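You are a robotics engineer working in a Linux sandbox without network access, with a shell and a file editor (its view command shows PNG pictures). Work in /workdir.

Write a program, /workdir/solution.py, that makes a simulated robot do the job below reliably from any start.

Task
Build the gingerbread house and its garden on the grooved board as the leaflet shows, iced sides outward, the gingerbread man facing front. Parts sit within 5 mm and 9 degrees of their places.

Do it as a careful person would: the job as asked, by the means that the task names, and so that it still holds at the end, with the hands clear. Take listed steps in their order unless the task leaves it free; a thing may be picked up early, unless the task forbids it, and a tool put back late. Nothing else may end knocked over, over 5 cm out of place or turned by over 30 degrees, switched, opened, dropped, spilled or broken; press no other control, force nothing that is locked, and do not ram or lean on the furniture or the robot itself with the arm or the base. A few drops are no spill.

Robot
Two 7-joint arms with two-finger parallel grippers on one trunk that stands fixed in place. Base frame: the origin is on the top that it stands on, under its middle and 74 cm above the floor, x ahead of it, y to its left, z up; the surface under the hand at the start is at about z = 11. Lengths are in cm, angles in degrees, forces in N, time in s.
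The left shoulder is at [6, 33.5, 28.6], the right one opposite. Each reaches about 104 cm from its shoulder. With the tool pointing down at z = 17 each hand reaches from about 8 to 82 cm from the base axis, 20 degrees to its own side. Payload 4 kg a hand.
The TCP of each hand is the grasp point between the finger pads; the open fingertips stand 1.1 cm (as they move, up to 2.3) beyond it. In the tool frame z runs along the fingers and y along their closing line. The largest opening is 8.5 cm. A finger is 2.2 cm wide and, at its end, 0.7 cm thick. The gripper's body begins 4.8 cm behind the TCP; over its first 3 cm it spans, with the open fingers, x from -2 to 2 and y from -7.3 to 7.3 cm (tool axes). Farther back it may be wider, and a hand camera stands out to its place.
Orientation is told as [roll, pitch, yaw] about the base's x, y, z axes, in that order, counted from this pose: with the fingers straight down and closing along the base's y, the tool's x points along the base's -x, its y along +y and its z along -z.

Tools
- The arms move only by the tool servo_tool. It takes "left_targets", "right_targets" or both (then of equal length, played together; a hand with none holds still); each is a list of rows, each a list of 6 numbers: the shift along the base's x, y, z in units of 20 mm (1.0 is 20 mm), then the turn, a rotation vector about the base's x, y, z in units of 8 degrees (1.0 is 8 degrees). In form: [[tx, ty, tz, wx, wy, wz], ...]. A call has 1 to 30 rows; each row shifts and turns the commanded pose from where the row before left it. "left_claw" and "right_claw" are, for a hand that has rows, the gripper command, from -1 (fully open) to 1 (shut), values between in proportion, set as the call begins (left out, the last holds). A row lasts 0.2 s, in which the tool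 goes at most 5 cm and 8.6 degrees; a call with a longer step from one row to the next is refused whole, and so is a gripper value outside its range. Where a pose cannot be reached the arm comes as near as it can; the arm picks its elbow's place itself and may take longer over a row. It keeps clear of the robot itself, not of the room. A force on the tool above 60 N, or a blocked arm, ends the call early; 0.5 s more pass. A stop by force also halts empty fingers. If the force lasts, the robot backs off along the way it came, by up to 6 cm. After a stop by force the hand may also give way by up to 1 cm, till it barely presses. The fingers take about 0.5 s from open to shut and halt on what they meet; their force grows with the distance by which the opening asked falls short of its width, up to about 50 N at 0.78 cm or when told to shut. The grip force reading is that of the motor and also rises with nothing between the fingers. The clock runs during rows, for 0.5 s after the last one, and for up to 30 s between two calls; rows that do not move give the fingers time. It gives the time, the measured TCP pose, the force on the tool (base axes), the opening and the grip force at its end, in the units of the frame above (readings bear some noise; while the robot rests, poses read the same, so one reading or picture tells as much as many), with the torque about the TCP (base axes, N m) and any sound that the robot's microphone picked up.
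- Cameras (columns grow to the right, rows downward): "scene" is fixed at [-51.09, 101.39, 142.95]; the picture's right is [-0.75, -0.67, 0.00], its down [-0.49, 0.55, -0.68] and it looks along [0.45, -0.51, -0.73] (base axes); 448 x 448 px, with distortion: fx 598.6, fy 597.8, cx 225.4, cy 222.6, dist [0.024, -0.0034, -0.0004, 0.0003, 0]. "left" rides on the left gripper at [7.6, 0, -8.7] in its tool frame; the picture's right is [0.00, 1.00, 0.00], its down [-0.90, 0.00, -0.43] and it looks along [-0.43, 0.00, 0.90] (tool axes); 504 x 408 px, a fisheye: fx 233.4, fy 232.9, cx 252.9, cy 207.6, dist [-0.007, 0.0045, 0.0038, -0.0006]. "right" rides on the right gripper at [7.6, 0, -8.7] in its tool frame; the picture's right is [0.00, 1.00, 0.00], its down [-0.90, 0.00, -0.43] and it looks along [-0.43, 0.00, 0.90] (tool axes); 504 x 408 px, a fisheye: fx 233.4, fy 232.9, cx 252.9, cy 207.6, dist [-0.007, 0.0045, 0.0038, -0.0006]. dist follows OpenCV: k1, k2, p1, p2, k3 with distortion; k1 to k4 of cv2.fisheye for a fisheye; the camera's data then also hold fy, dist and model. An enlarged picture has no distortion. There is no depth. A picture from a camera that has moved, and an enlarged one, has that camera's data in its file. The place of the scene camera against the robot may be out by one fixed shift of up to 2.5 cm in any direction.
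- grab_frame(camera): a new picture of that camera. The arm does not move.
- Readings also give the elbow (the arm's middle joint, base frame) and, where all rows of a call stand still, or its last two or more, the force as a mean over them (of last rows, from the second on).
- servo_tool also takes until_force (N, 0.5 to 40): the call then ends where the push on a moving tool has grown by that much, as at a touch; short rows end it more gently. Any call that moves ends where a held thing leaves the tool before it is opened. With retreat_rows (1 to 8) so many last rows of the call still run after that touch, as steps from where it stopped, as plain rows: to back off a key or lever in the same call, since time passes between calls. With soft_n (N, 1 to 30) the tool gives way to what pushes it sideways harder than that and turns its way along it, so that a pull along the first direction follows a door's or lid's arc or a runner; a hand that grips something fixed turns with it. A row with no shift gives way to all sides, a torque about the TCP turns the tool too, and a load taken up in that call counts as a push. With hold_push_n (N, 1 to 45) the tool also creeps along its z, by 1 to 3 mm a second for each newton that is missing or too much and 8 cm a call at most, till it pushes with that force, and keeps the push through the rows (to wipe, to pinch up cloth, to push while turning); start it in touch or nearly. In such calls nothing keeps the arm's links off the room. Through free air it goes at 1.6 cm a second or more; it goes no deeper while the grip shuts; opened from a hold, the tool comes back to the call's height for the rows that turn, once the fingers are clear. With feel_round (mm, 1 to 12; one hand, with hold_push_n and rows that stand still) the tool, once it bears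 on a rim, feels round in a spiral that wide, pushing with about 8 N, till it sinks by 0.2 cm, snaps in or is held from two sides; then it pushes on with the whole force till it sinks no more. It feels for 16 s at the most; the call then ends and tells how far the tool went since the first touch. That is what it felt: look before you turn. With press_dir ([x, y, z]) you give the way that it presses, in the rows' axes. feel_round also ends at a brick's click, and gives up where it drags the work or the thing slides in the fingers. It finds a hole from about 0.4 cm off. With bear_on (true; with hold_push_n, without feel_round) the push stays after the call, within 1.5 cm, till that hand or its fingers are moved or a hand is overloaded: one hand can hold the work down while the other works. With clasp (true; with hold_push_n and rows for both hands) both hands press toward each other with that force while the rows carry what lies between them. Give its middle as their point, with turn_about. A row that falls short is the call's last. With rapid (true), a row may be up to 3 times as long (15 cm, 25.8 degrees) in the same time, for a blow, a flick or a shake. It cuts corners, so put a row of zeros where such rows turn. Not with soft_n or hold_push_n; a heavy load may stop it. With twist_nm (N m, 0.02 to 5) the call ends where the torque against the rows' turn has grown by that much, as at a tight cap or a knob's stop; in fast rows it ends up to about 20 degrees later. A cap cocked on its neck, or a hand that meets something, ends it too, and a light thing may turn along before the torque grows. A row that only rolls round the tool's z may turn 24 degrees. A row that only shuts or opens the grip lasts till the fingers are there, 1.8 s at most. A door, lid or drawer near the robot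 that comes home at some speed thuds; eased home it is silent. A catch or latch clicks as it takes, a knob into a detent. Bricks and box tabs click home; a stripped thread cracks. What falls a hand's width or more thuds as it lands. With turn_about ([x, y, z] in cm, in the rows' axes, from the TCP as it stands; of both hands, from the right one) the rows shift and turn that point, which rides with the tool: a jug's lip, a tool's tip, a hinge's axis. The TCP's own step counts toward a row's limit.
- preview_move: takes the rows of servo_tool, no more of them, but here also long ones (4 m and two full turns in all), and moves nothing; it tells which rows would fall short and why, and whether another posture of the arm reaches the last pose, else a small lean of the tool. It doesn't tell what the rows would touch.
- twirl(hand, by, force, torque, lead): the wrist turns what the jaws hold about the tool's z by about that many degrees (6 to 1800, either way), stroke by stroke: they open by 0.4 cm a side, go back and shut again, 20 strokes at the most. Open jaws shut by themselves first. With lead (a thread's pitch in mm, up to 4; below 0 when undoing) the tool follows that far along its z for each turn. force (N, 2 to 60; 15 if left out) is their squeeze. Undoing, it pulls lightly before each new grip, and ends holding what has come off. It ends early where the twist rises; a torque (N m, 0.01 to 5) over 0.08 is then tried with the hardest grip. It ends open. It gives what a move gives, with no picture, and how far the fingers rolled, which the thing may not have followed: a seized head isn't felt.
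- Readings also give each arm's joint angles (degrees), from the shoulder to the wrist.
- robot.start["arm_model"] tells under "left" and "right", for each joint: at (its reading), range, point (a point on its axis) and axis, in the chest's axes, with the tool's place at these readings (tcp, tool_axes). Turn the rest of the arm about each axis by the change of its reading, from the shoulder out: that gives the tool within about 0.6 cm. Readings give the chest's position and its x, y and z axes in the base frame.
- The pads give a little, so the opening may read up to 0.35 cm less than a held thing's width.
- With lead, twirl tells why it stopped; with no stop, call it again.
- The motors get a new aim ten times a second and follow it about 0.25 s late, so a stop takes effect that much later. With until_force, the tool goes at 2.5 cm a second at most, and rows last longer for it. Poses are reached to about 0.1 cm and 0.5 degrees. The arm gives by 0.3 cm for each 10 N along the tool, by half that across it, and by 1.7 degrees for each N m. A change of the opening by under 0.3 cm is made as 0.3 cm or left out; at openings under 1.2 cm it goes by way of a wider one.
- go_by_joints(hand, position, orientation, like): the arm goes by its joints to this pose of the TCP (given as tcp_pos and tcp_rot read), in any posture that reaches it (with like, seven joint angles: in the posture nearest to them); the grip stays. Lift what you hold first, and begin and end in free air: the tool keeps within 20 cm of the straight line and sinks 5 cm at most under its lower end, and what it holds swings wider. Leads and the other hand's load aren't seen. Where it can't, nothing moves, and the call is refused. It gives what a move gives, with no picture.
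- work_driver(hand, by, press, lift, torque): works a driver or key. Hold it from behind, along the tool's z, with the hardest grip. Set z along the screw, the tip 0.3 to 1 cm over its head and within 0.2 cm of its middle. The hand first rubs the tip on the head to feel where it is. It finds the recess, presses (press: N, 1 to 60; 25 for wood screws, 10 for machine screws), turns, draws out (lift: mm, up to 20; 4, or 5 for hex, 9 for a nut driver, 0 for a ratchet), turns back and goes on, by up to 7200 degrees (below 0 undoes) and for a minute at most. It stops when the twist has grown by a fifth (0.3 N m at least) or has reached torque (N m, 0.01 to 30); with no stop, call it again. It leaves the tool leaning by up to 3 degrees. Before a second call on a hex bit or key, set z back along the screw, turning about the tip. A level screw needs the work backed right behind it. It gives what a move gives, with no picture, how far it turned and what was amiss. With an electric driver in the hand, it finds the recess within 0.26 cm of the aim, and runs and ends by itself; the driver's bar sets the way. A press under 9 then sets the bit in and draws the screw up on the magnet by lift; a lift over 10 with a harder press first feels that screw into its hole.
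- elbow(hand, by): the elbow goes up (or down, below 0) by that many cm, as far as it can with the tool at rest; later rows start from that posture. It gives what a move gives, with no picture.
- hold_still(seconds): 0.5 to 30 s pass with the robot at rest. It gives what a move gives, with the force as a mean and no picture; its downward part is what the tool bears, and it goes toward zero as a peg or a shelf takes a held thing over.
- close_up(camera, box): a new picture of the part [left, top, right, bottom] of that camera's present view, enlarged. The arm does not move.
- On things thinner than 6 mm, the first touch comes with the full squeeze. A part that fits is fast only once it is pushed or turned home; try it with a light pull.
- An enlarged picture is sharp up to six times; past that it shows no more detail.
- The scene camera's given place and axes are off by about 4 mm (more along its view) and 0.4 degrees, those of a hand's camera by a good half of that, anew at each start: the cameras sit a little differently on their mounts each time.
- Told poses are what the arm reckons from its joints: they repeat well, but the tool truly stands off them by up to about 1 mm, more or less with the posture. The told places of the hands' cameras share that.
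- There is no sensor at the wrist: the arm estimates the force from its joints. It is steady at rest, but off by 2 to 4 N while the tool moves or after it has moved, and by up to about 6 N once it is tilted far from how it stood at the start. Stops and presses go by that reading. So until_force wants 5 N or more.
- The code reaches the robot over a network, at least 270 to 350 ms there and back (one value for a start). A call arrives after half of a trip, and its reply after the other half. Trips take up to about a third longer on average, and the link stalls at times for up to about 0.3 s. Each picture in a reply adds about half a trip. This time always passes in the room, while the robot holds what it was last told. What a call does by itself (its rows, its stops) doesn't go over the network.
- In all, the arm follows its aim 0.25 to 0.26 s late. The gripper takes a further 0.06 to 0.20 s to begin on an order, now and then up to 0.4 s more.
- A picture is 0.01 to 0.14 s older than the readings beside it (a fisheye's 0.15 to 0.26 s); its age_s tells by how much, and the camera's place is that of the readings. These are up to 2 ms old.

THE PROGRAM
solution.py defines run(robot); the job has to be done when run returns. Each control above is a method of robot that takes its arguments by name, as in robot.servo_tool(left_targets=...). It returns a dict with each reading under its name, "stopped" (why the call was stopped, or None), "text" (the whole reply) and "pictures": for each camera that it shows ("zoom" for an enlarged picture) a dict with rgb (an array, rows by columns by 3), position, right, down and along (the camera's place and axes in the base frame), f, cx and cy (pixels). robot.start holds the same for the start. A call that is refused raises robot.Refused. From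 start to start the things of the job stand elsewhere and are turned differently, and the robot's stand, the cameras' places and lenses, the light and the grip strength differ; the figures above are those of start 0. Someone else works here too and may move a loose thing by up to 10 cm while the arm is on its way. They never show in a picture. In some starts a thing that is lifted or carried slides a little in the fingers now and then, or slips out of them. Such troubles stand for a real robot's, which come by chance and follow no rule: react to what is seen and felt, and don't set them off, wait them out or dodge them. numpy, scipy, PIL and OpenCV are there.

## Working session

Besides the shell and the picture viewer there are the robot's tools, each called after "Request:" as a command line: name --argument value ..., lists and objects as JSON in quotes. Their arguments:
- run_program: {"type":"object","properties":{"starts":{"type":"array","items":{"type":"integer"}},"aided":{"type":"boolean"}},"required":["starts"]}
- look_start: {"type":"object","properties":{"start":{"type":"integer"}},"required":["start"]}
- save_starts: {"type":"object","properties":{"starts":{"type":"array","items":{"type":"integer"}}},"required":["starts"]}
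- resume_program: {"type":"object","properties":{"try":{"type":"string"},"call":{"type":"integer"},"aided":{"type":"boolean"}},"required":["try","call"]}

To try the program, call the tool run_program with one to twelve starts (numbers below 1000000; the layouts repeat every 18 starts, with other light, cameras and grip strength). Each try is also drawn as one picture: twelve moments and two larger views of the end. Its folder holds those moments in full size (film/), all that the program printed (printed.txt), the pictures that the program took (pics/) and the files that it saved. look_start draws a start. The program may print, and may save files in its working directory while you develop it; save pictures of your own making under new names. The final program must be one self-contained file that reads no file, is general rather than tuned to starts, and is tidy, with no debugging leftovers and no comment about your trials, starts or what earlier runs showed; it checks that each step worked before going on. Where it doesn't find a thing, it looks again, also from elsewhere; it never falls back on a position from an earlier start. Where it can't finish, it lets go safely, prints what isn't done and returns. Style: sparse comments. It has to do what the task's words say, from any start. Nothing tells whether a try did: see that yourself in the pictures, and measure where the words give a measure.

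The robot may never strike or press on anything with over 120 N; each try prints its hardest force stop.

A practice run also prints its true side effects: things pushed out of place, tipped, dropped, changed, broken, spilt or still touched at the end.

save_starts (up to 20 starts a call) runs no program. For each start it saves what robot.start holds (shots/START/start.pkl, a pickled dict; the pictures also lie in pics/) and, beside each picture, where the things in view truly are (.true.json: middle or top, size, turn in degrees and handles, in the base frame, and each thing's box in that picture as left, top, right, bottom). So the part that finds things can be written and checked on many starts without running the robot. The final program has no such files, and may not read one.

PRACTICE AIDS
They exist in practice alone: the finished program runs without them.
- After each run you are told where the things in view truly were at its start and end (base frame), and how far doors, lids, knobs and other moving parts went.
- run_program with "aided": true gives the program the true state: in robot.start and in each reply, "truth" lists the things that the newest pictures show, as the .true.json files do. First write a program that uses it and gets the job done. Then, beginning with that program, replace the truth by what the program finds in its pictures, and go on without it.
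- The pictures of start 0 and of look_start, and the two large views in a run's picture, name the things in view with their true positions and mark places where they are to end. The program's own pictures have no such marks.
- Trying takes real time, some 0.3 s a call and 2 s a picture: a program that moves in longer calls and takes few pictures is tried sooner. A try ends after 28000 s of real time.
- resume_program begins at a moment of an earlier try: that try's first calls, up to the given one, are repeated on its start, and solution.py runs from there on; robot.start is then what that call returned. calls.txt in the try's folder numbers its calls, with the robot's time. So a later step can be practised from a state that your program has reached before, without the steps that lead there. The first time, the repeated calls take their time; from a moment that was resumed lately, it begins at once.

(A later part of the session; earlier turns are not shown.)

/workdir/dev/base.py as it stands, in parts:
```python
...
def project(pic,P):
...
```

```bash
cd /workdir; ls runs/004_start11; grep '^t=' runs/004_start11/printed.txt; cat > dev/lg.py <<'E'
import sys,pickle,cv2,numpy as np
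def mont(ims,cols,labels=None):
    H=max(i.shape[0] for i in ims); W=max(i.shape[1] for i in ims)
    rows=(len(ims)+cols-1)//cols
    m=np.zeros((rows*H,cols*W,3),np.uint8)
    for k,i in enumerate(ims):
        r,c=divmod(k,cols); m[r*H:r*H+i.shape[0],c*W:c*W+i.shape[1]]=i
        if labels: cv2.putText(m,str(labels[k]),(c*W+3,r*H+14),0,0.5,(0,0,255),1)
    return m
def save(f,m): cv2.imwrite(f,np.ascontiguousarray(m[...,::-1]))
if __name__=='__main__':
    L=pickle.load(open(sys.argv[1]+'/log.pkl','rb'))
    if len(sys.argv)==2:
        for i,e in enumerate(L): print(i,e['tag'],e['pic']['rgb'].shape,e['pic']['f'])
    else:
        idx=eval(sys.argv[3]); rot=len(sys.argv)>5
        save(sys.argv[2],mont([L[i]['pic']['rgb'][::-1,::-1] if rot else L[i]['pic']['rgb'] for i in idx],int(sys.argv[4]),[f"{i} {L[i]['tag']}" for i in idx]))
E
python3 dev/lg.py runs/004_start11; python3 dev/lg.py runs/004_start11 dev/a.png "range(0,11)" 4 r
```

```text
calls.txt
film
film.png
log.pkl
pics
printed.txt
solution.py
t=1.6 left -> [42.59  6.   29.56] err [-0.07 -0.08  0.05] rot [-0.2  0.  -0.2] F [0.3, 3.7, 2.5] M [-0.44, 0.07, -0.06] open 8.51 g 0.0 J [9.8, 18.1, -44.5, 94.6, 26.9, 64.8, 118.3] stop None
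t=9.0 left -> [40.51  6.7  24.88] err [-0.03 -0.01  0.08] rot [-0.2  0.   0.1] F [-1.6, -1.3, 0.9] M [0.36, -0.23, 0.05] open 8.51 g 0.1 J [6.3, 43.2, -45.3, 71.2, 10.6, 93.9, 131.7] stop None
t=13.3 left -> [35.97  0.   20.11] err [-0.02 -0.04 -0.05] rot [0.2 0.  0.2] F [-2.5, 2.0, 1.0] M [-0.12, -0.31, 0.16] open 8.51 g 0.2 J [16.9, 36.5, -43.7, 87.4, 17.1, 71.5, 117.7] stop None
t=17.9 left -> [31.   33.   22.75] err [-0.06  0.04 -0.05] rot [-0.2 -0.  -0. ] F [-1.0, 0.3, 2.4] M [0.13, -0.13, 0.0] open 8.51 g 0.0 J [17.4, -10.4, 15.2, 132.5, 3.9, 47.6, 175.5] stop None
t=25.9 left -> [39.11 33.   18.88] err [-0.02 -0.01 -0.05] rot [-0.   0.1  0.3] F [-3.8, 0.8, 0.9] M [0.03, -0.51, 0.06] open 8.51 g 0.0 J [136.6, -53.5, 102.6, 97.5, 36.2, 93.8, 136.2] stop None
t=29.1 left -> [24.11 53.2  14.88] err [-0.12  0.06 -0.07] rot [-0.2  0.  -0.1] F [-1.7, -0.7, 0.3] M [0.33, -0.28, 0.04] open 8.51 g 0.0 J [96.1, -54.8, 96.8, 117.7, 49.1, 92.4, 155.8] stop None
t=32.8 right -> [ 31.   -21.    22.75] err [-0.01  0.    0.06] rot [ 0.2  0.2 -0.1] F [1.6, 2.7, 0.7] M [-0.43, 0.26, -0.07] open 8.51 g 0.1 J [-63.1, 14.5, -105.1, 126.2, 25.9, 52.8, 123.5] stop None
t=39.1 right -> [ 39.11 -21.    18.88] err [-0.01 -0.06  0.02] rot [-0.2 -0.1 -0.2] F [0.2, 5.2, 0.0] M [-0.73, 0.16, 0.24] open 8.51 g 0.1 J [-19.9, 46.5, -61.3, 91.5, 23.8, 85.6, 133.6] stop None
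t=42.4 right -> [ 23.11 -21.    18.88] err [0.08 0.03 0.03] rot [-0.   0.  -0.1] F [-1.0, 3.0, -0.2] M [-0.39, 0.14, 0.22] open 8.51 g 0.0 J [-29.0, 33.3, -71.6, 119.2, 14.6, 69.7, 127.6] stop None
0 leaf (408, 504, 3) 233.4
1 leaf (504, 504, 3) 1024.6
2 leaf (504, 504, 3) 1277.1
3 leaf (504, 504, 3) 1352.9
4 leaf (504, 504, 3) 1229.0
5 leaf (504, 504, 3) 1003.2
6 leaf (504, 504, 3) 975.3
7 leaf (504, 504, 3) 1240.6
8 leaf (504, 504, 3) 1312.0
9 leaf (504, 504, 3) 1188.9
10 leaf (504, 504, 3) 952.9
11 board (408, 504, 3) 233.4
12 board (504, 504, 3) 374.8
13 board (504, 504, 3) 822.2
14 board (504, 504, 3) 824.5
15 board (504, 504, 3) 820.8
16 board (504, 504, 3) 822.2
17 board2 (408, 504, 3) 233.4
18 board2 (504, 504, 3) 227.7
19 rack (408, 504, 3) 233.4
20 rack (504, 504, 3) 761.2
21 rack (504, 504, 3) 1204.6
22 rack (504, 504, 3) 1240.6
23 rack (504, 504, 3) 1182.7
24 rack (504, 504, 3) 1175.1
25 rack (504, 504, 3) 1021.1
26 racktop (408, 504, 3) 233.4
27 racktop (504, 504, 3) 374.2
28 roof (408, 504, 3) 233.4
29 roof (504, 504, 3) 584.1
30 rack (408, 504, 3) 233.4
31 rack (504, 504, 3) 761.8
32 rack (504, 504, 3) 1217.5
33 rack (504, 504, 3) 1239.0
34 rack (504, 504, 3) 1181.2
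35 rack (504, 504, 3) 1167.6
36 rack (504, 504, 3) 1017.7
37 racktop (408, 504, 3) 233.4
38 racktop (504, 504, 3) 374.0
39 near (408, 504, 3) 233.4
40 near (504, 504, 3) 852.2
```

View /workdir/dev/a.png

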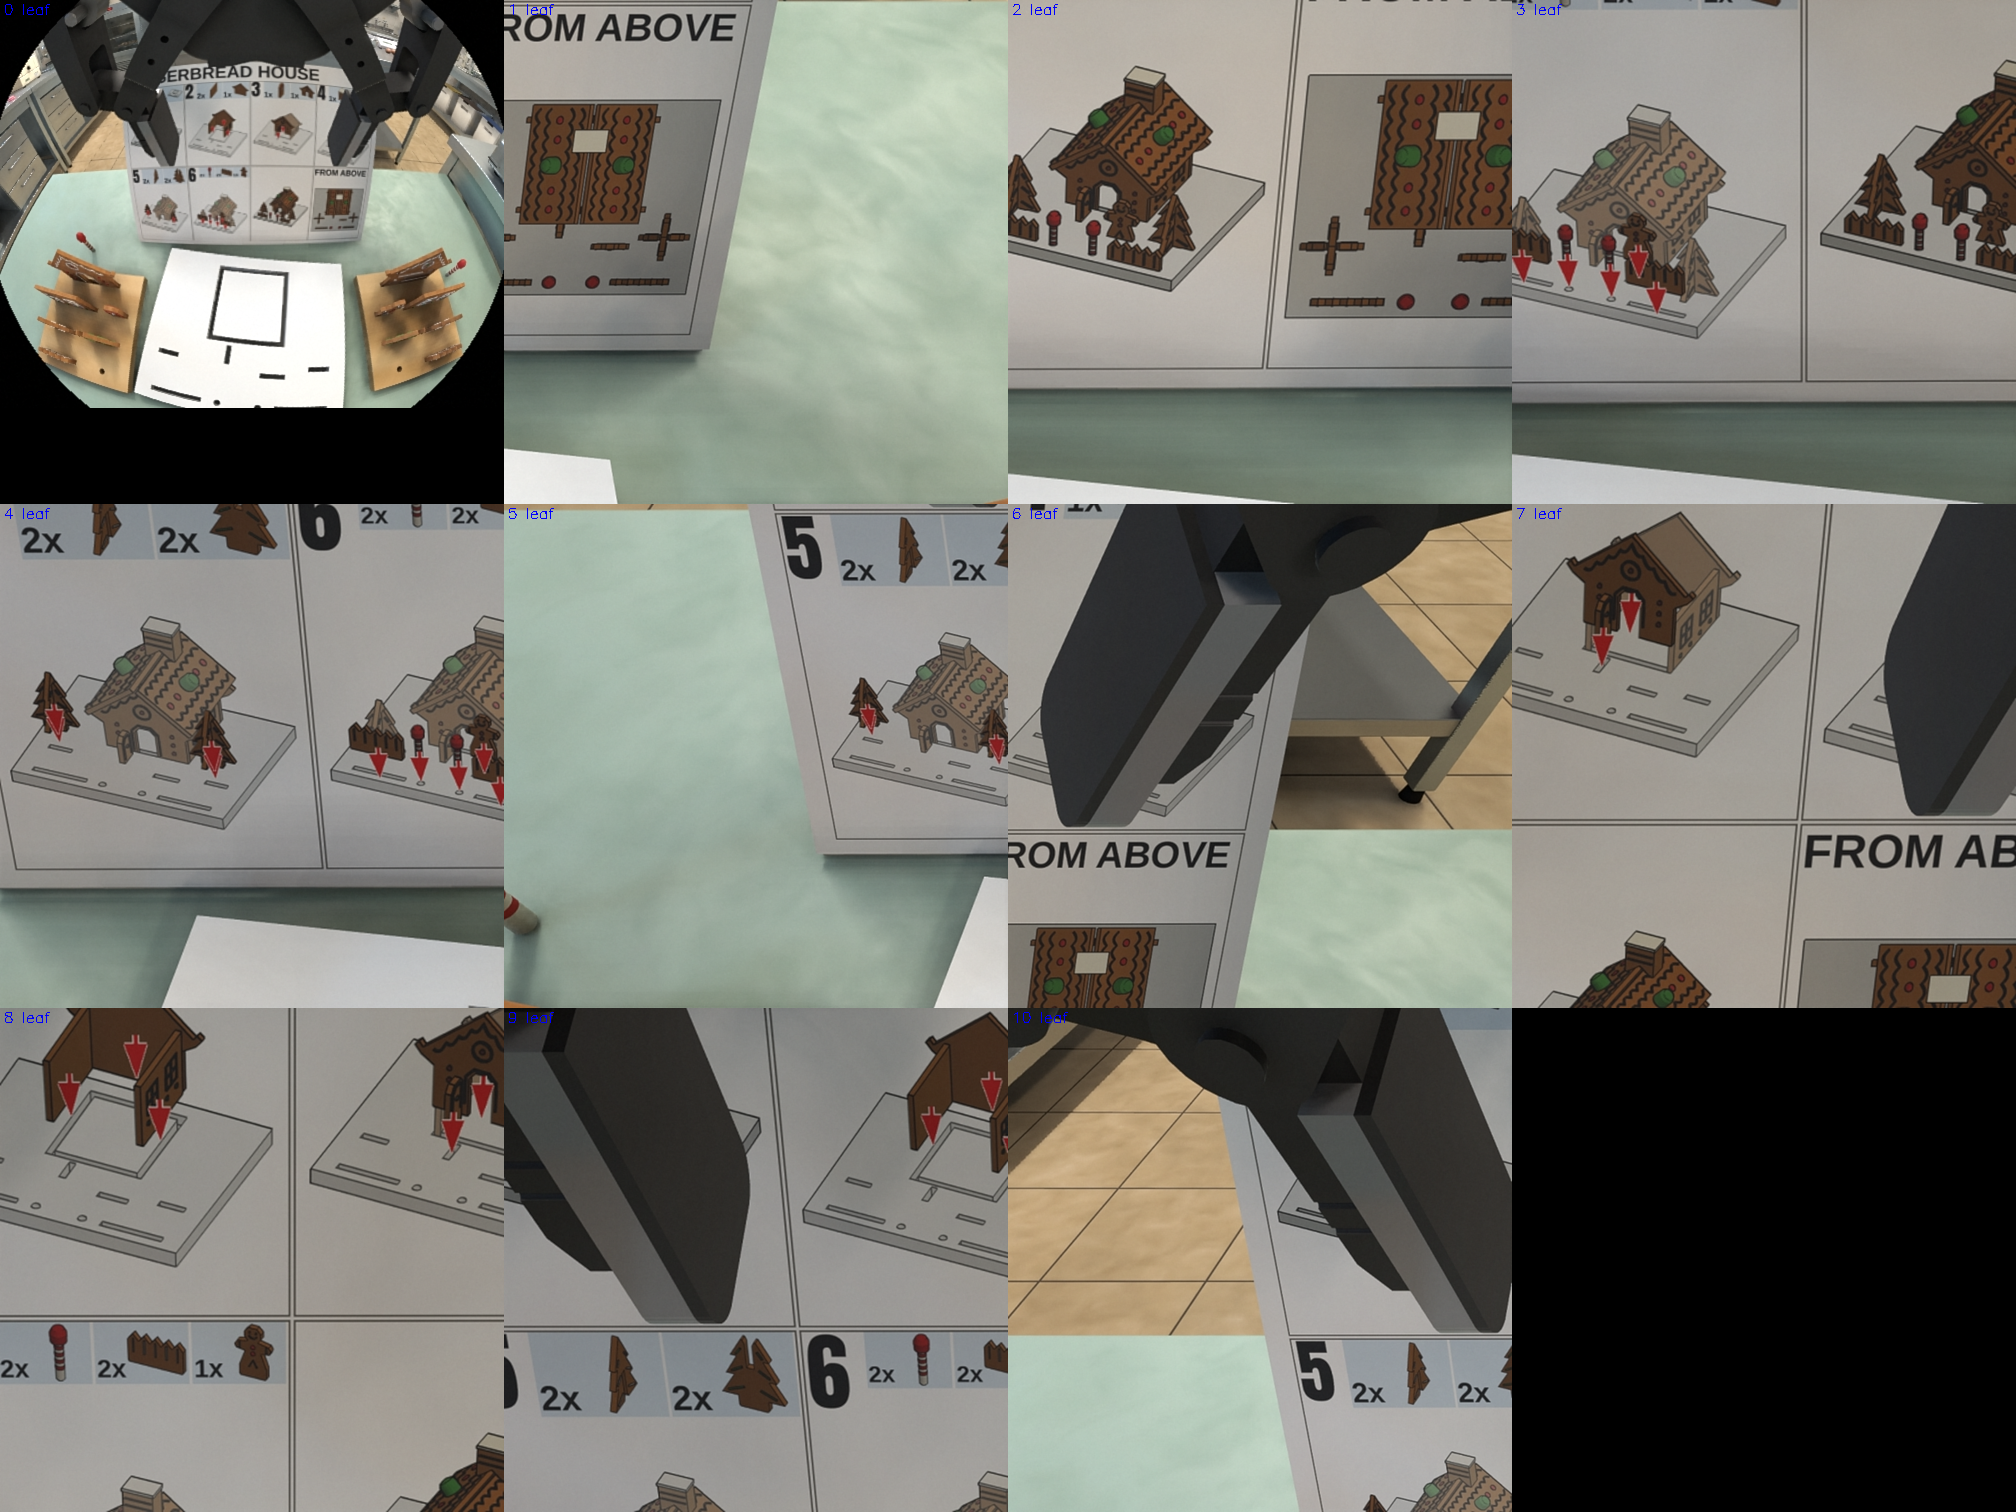

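```bash
cd /workdir; python3 dev/lg.py runs/004_start11 dev/a.png "[12,13,14,15,16,18,27,29,38]" 3 r;  python3 dev/lg.py runs/004_start11 dev/b.png "[20,21,22,23,24,25,31,32,33,34,35,36]" 4 r; python3 dev/lg.py runs/004_start11 dev/c.png "[39,40,28,26]" 2 r
```

```text
(no output)
```

View /workdir/dev/a.png

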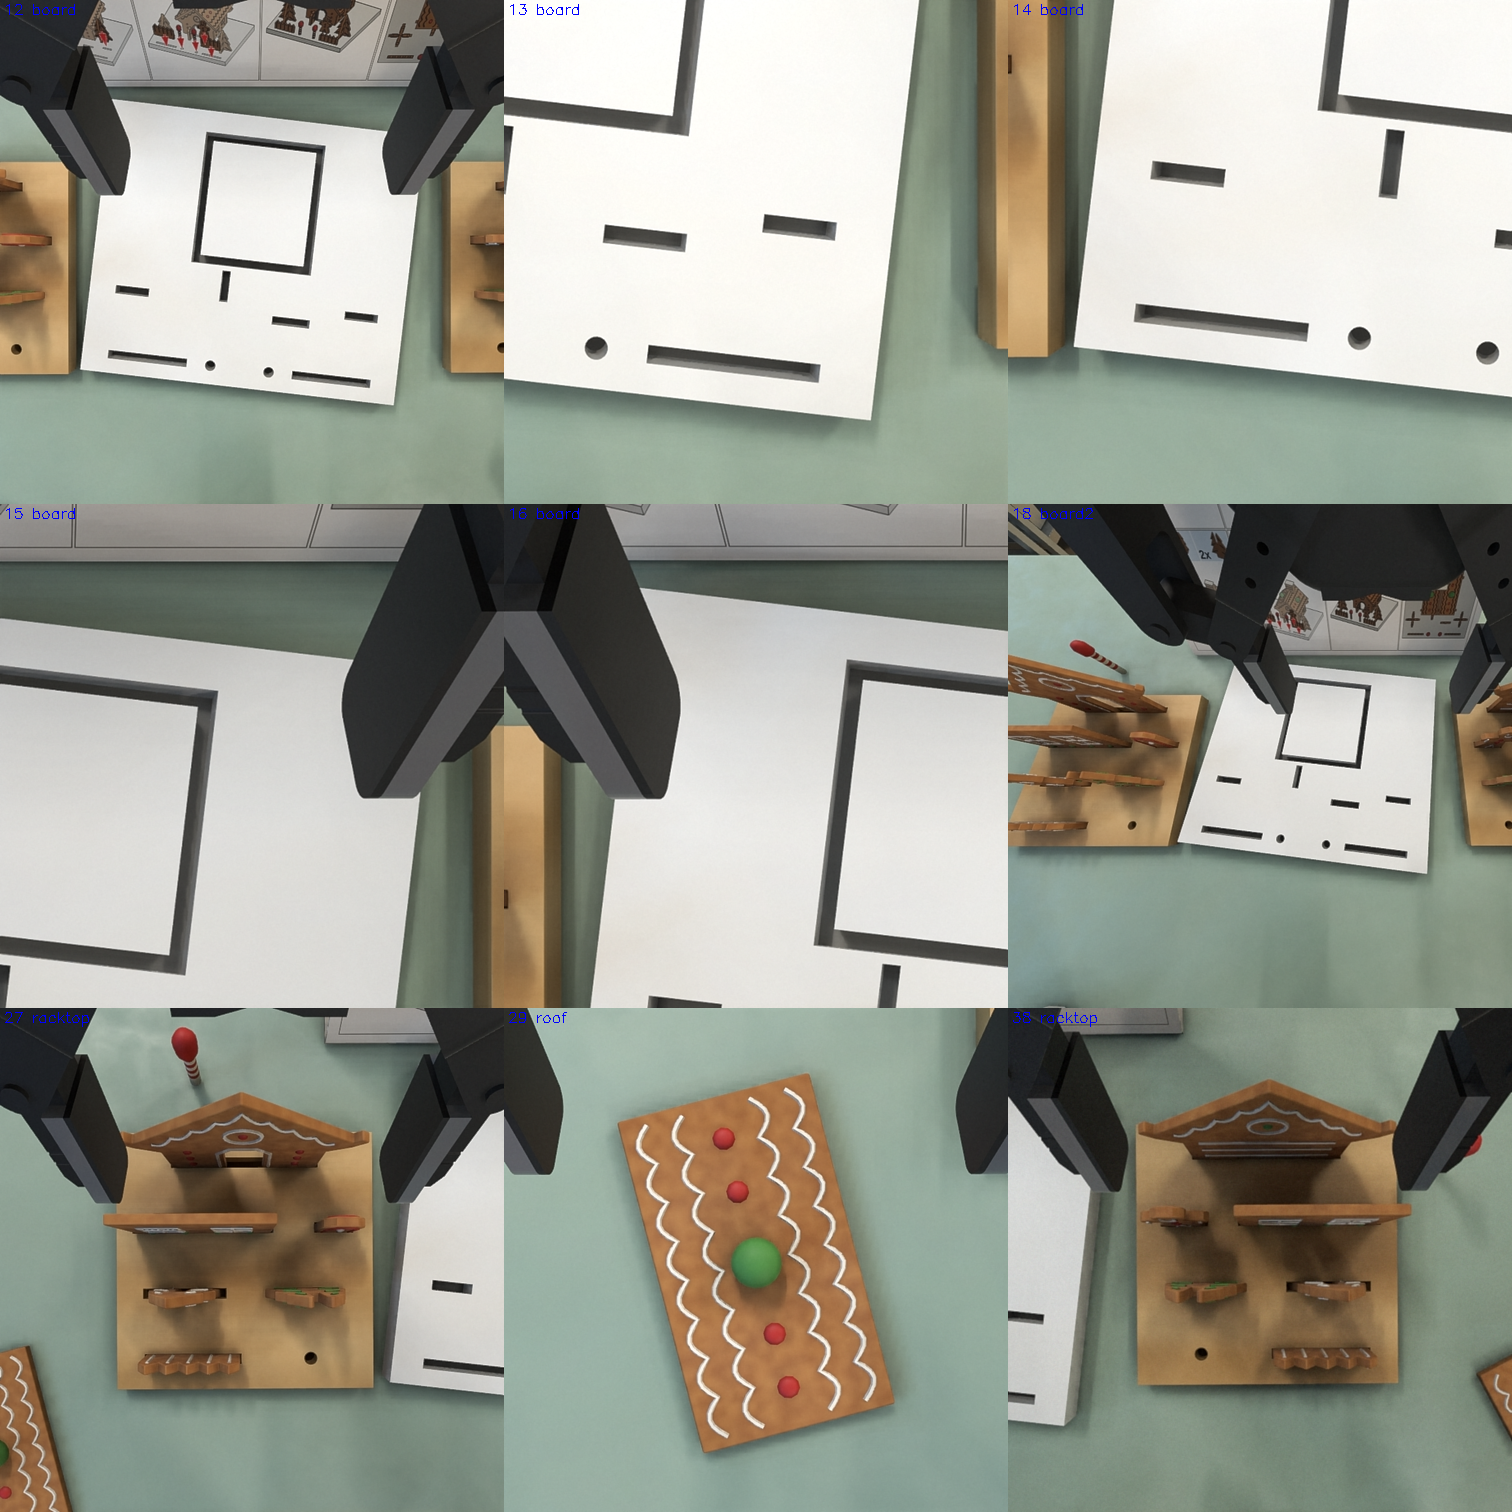

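View /workdir/dev/b.png

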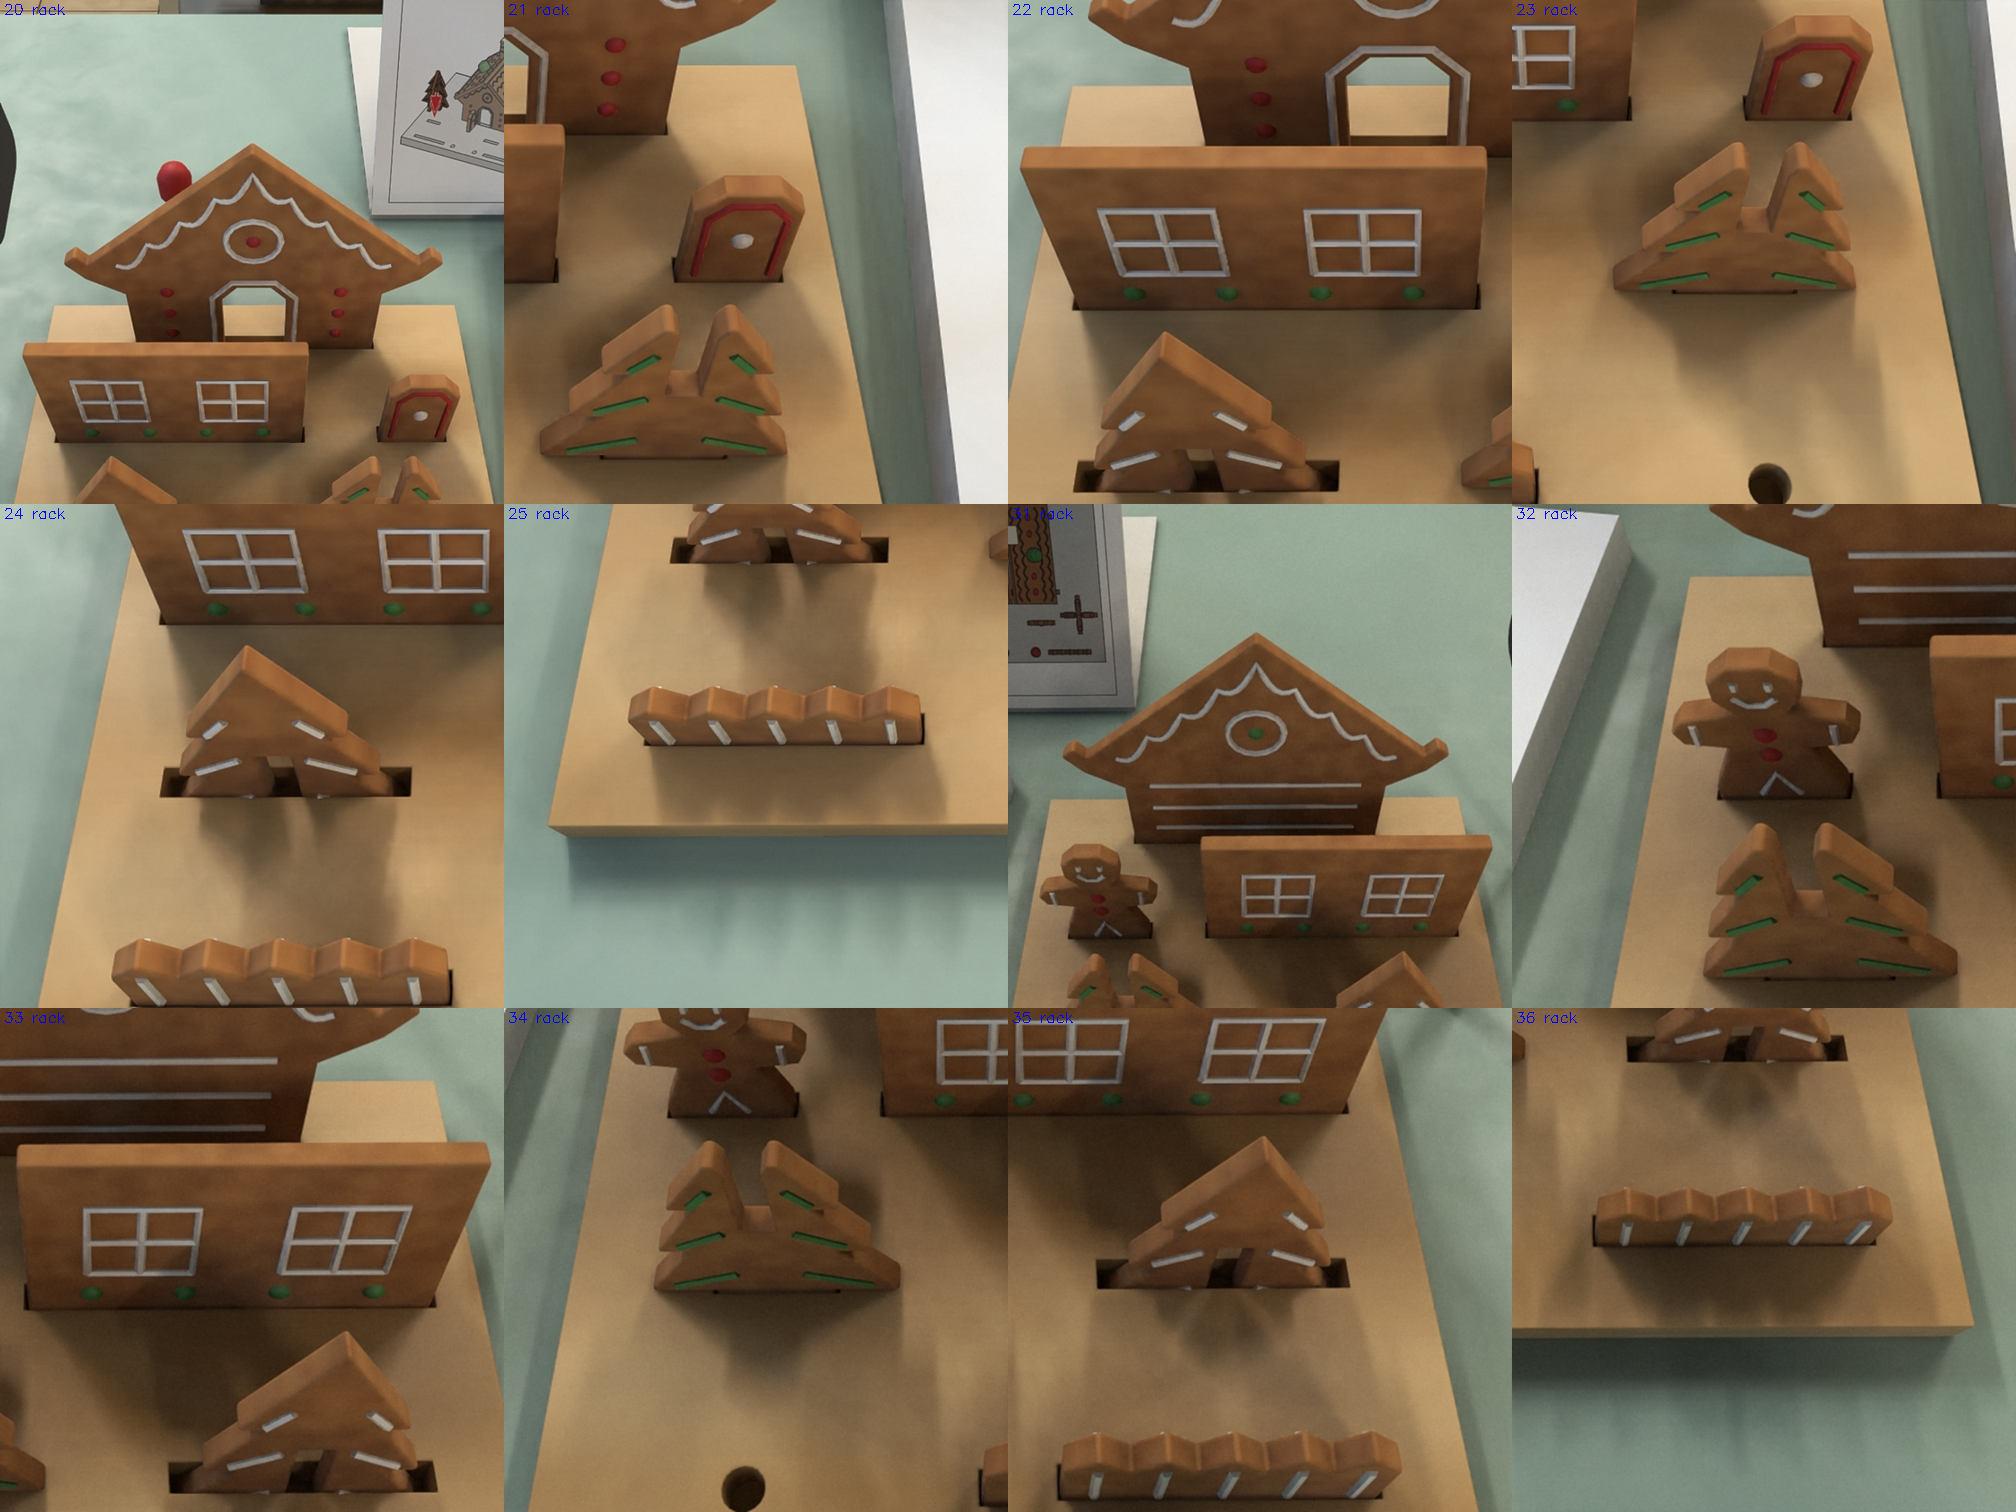

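View /workdir/dev/c.png

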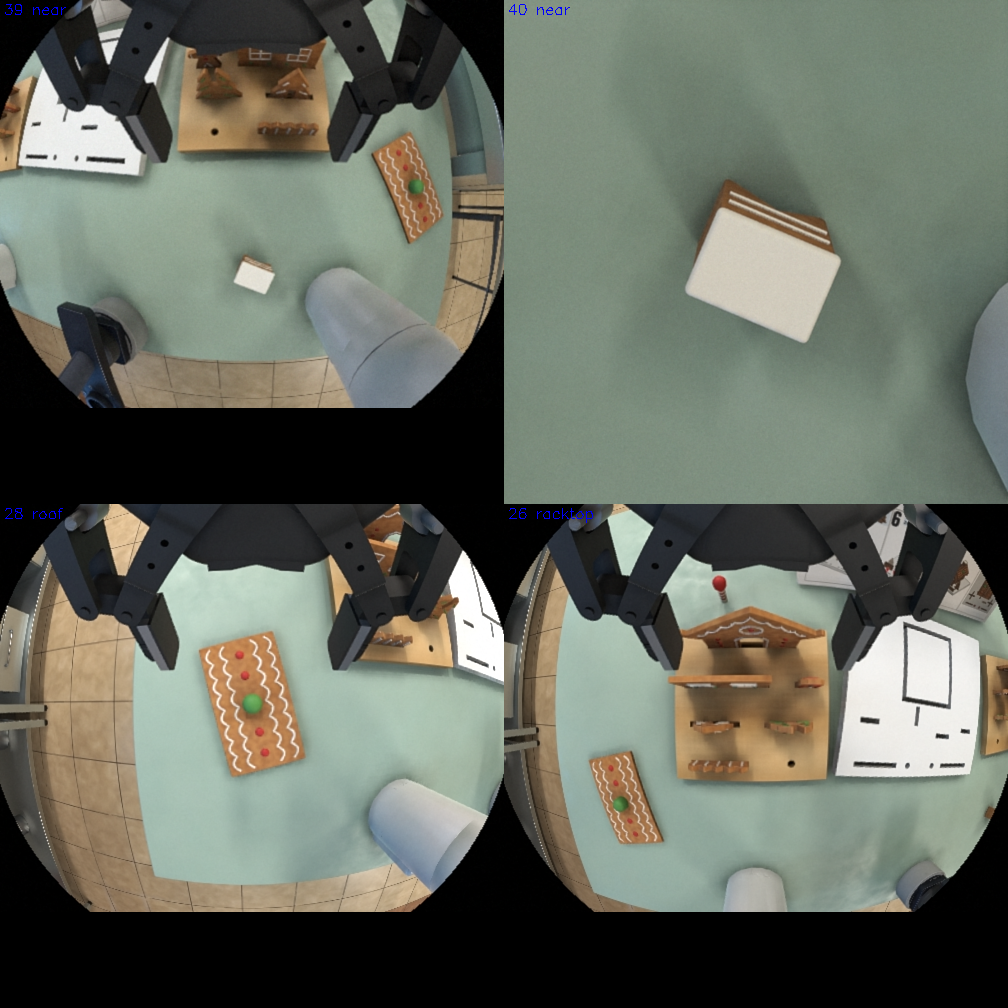

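```bash
cd /workdir; cat > dev/rect.py <<'E'
import sys; sys.path.insert(0,'/workdir/dev')
from base import *
from lg import *
def rectify(pic,O,U,V,ur,vr,s=40,grid=True):
    us=np.arange(ur[0],ur[1],1/s); vs=np.arange(vr[1],vr[0],-1/s)
    uu,vv=np.meshgrid(us,vs)
    P=np.array(O,float)+uu.reshape(-1,1)*np.array(U,float)+vv.reshape(-1,1)*np.array(V,float)
    q=project(pic,P).astype(np.float32).reshape(len(vs),len(us),2)
    im=cv2.remap(pic['rgb'],q[...,0],q[...,1],cv2.INTER_CUBIC)
    if grid:
        ov=im.copy()
        for u in range(int(np.ceil(ur[0])),int(np.floor(ur[1]))+1):
            x=int(round((u-ur[0])*s)); cv2.line(ov,(x,0),(x,im.shape[0]),(0,0,255),1); cv2.putText(im,str(u),(x+2,im.shape[0]-4),0,0.4,(0,0,255),1)
        for v in range(int(np.ceil(vr[0])),int(np.floor(vr[1]))+1):
            y=int(round((vr[1]-v)*s)); cv2.line(ov,(0,y),(im.shape[1],y),(0,0,255),1); cv2.putText(im,str(v),(2,y-2),0,0.4,(0,0,255),1)
        im=cv2.addWeighted(im,0.7,ov,0.3,0)
    return im
E
cat > dev/t1.py <<'E'
from rect import *
L=pickle.load(open('runs/004_start11/log.pkl','rb'))
a=np.radians(-97); U=[np.cos(a),np.sin(a),0]; V=[-np.sin(a),np.cos(a),0]
for i in [12,13,14,15,16]:
    im=rectify(L[i]['pic'],[37.4,6.7,1.8],U,V,(-16,16),(-14,14),100,False)
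    g=im.min(2); m=((g<140)&(im.max(2)>0)).astype(np.uint8)
    cs,h=cv2.findContours(m,cv2.RETR_CCOMP,cv2.CHAIN_APPROX_NONE)
    print(i)
    for c in cs:
        if cv2.contourArea(c)<2000: continue
        (x,y),(w,hh),ang=cv2.minAreaRect(c)
        if ang>45: w,hh,ang=hh,w,ang-90
        print('  c %.2f %.2f  w %.2f h %.2f ang %.2f'%(x/100-16,14-y/100,w/100,hh/100,ang))
save('dev/a.png',rectify(L[12]['pic'],[37.4,6.7,1.8],U,V,(-16,16),(-14,14),40))
ims=[]
for i,x,y,w,h in [(20,43.5,33.5,9,14),(31,43.5,-21.5,9,14)]:
    ims.append(rectify(L[i]['pic'],[x-.35,y,0],[0,-1,0],[0,0,1],(-w,w),(0,h),55))
save('dev/b.png',mont(ims,2))
ims=[]
for i,x,y,w,h in [(21,38.5,26.7,4,9),(23,33.5,28.9,4,9),(24,33.5,38.1,4,9),(25,28.5,37.5,4,9),(32,38.5,-15.3,4,9),(34,33.5,-16.9,4,9)]:
    ims.append(rectify(L[i]['pic'],[x-.35,y,0],[0,-1,0],[0,0,1],(-w,w),(0,h),70))
save('dev/c.png',mont(ims,3))
E
PYTHONPATH=dev python3 dev/t1.py
```

```text
Traceback (most recent call last):
  File "/workdir/dev/t1.py", line 1, in <module>
    from rect import *
  File "/workdir/dev/rect.py", line 2, in <module>
    from base import *
  File "/workdir/dev/base.py", line 1, in <module>
    import numpy as np, time, cv2, pickle
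ModuleNotFoundError: No module named 'cv2'
```

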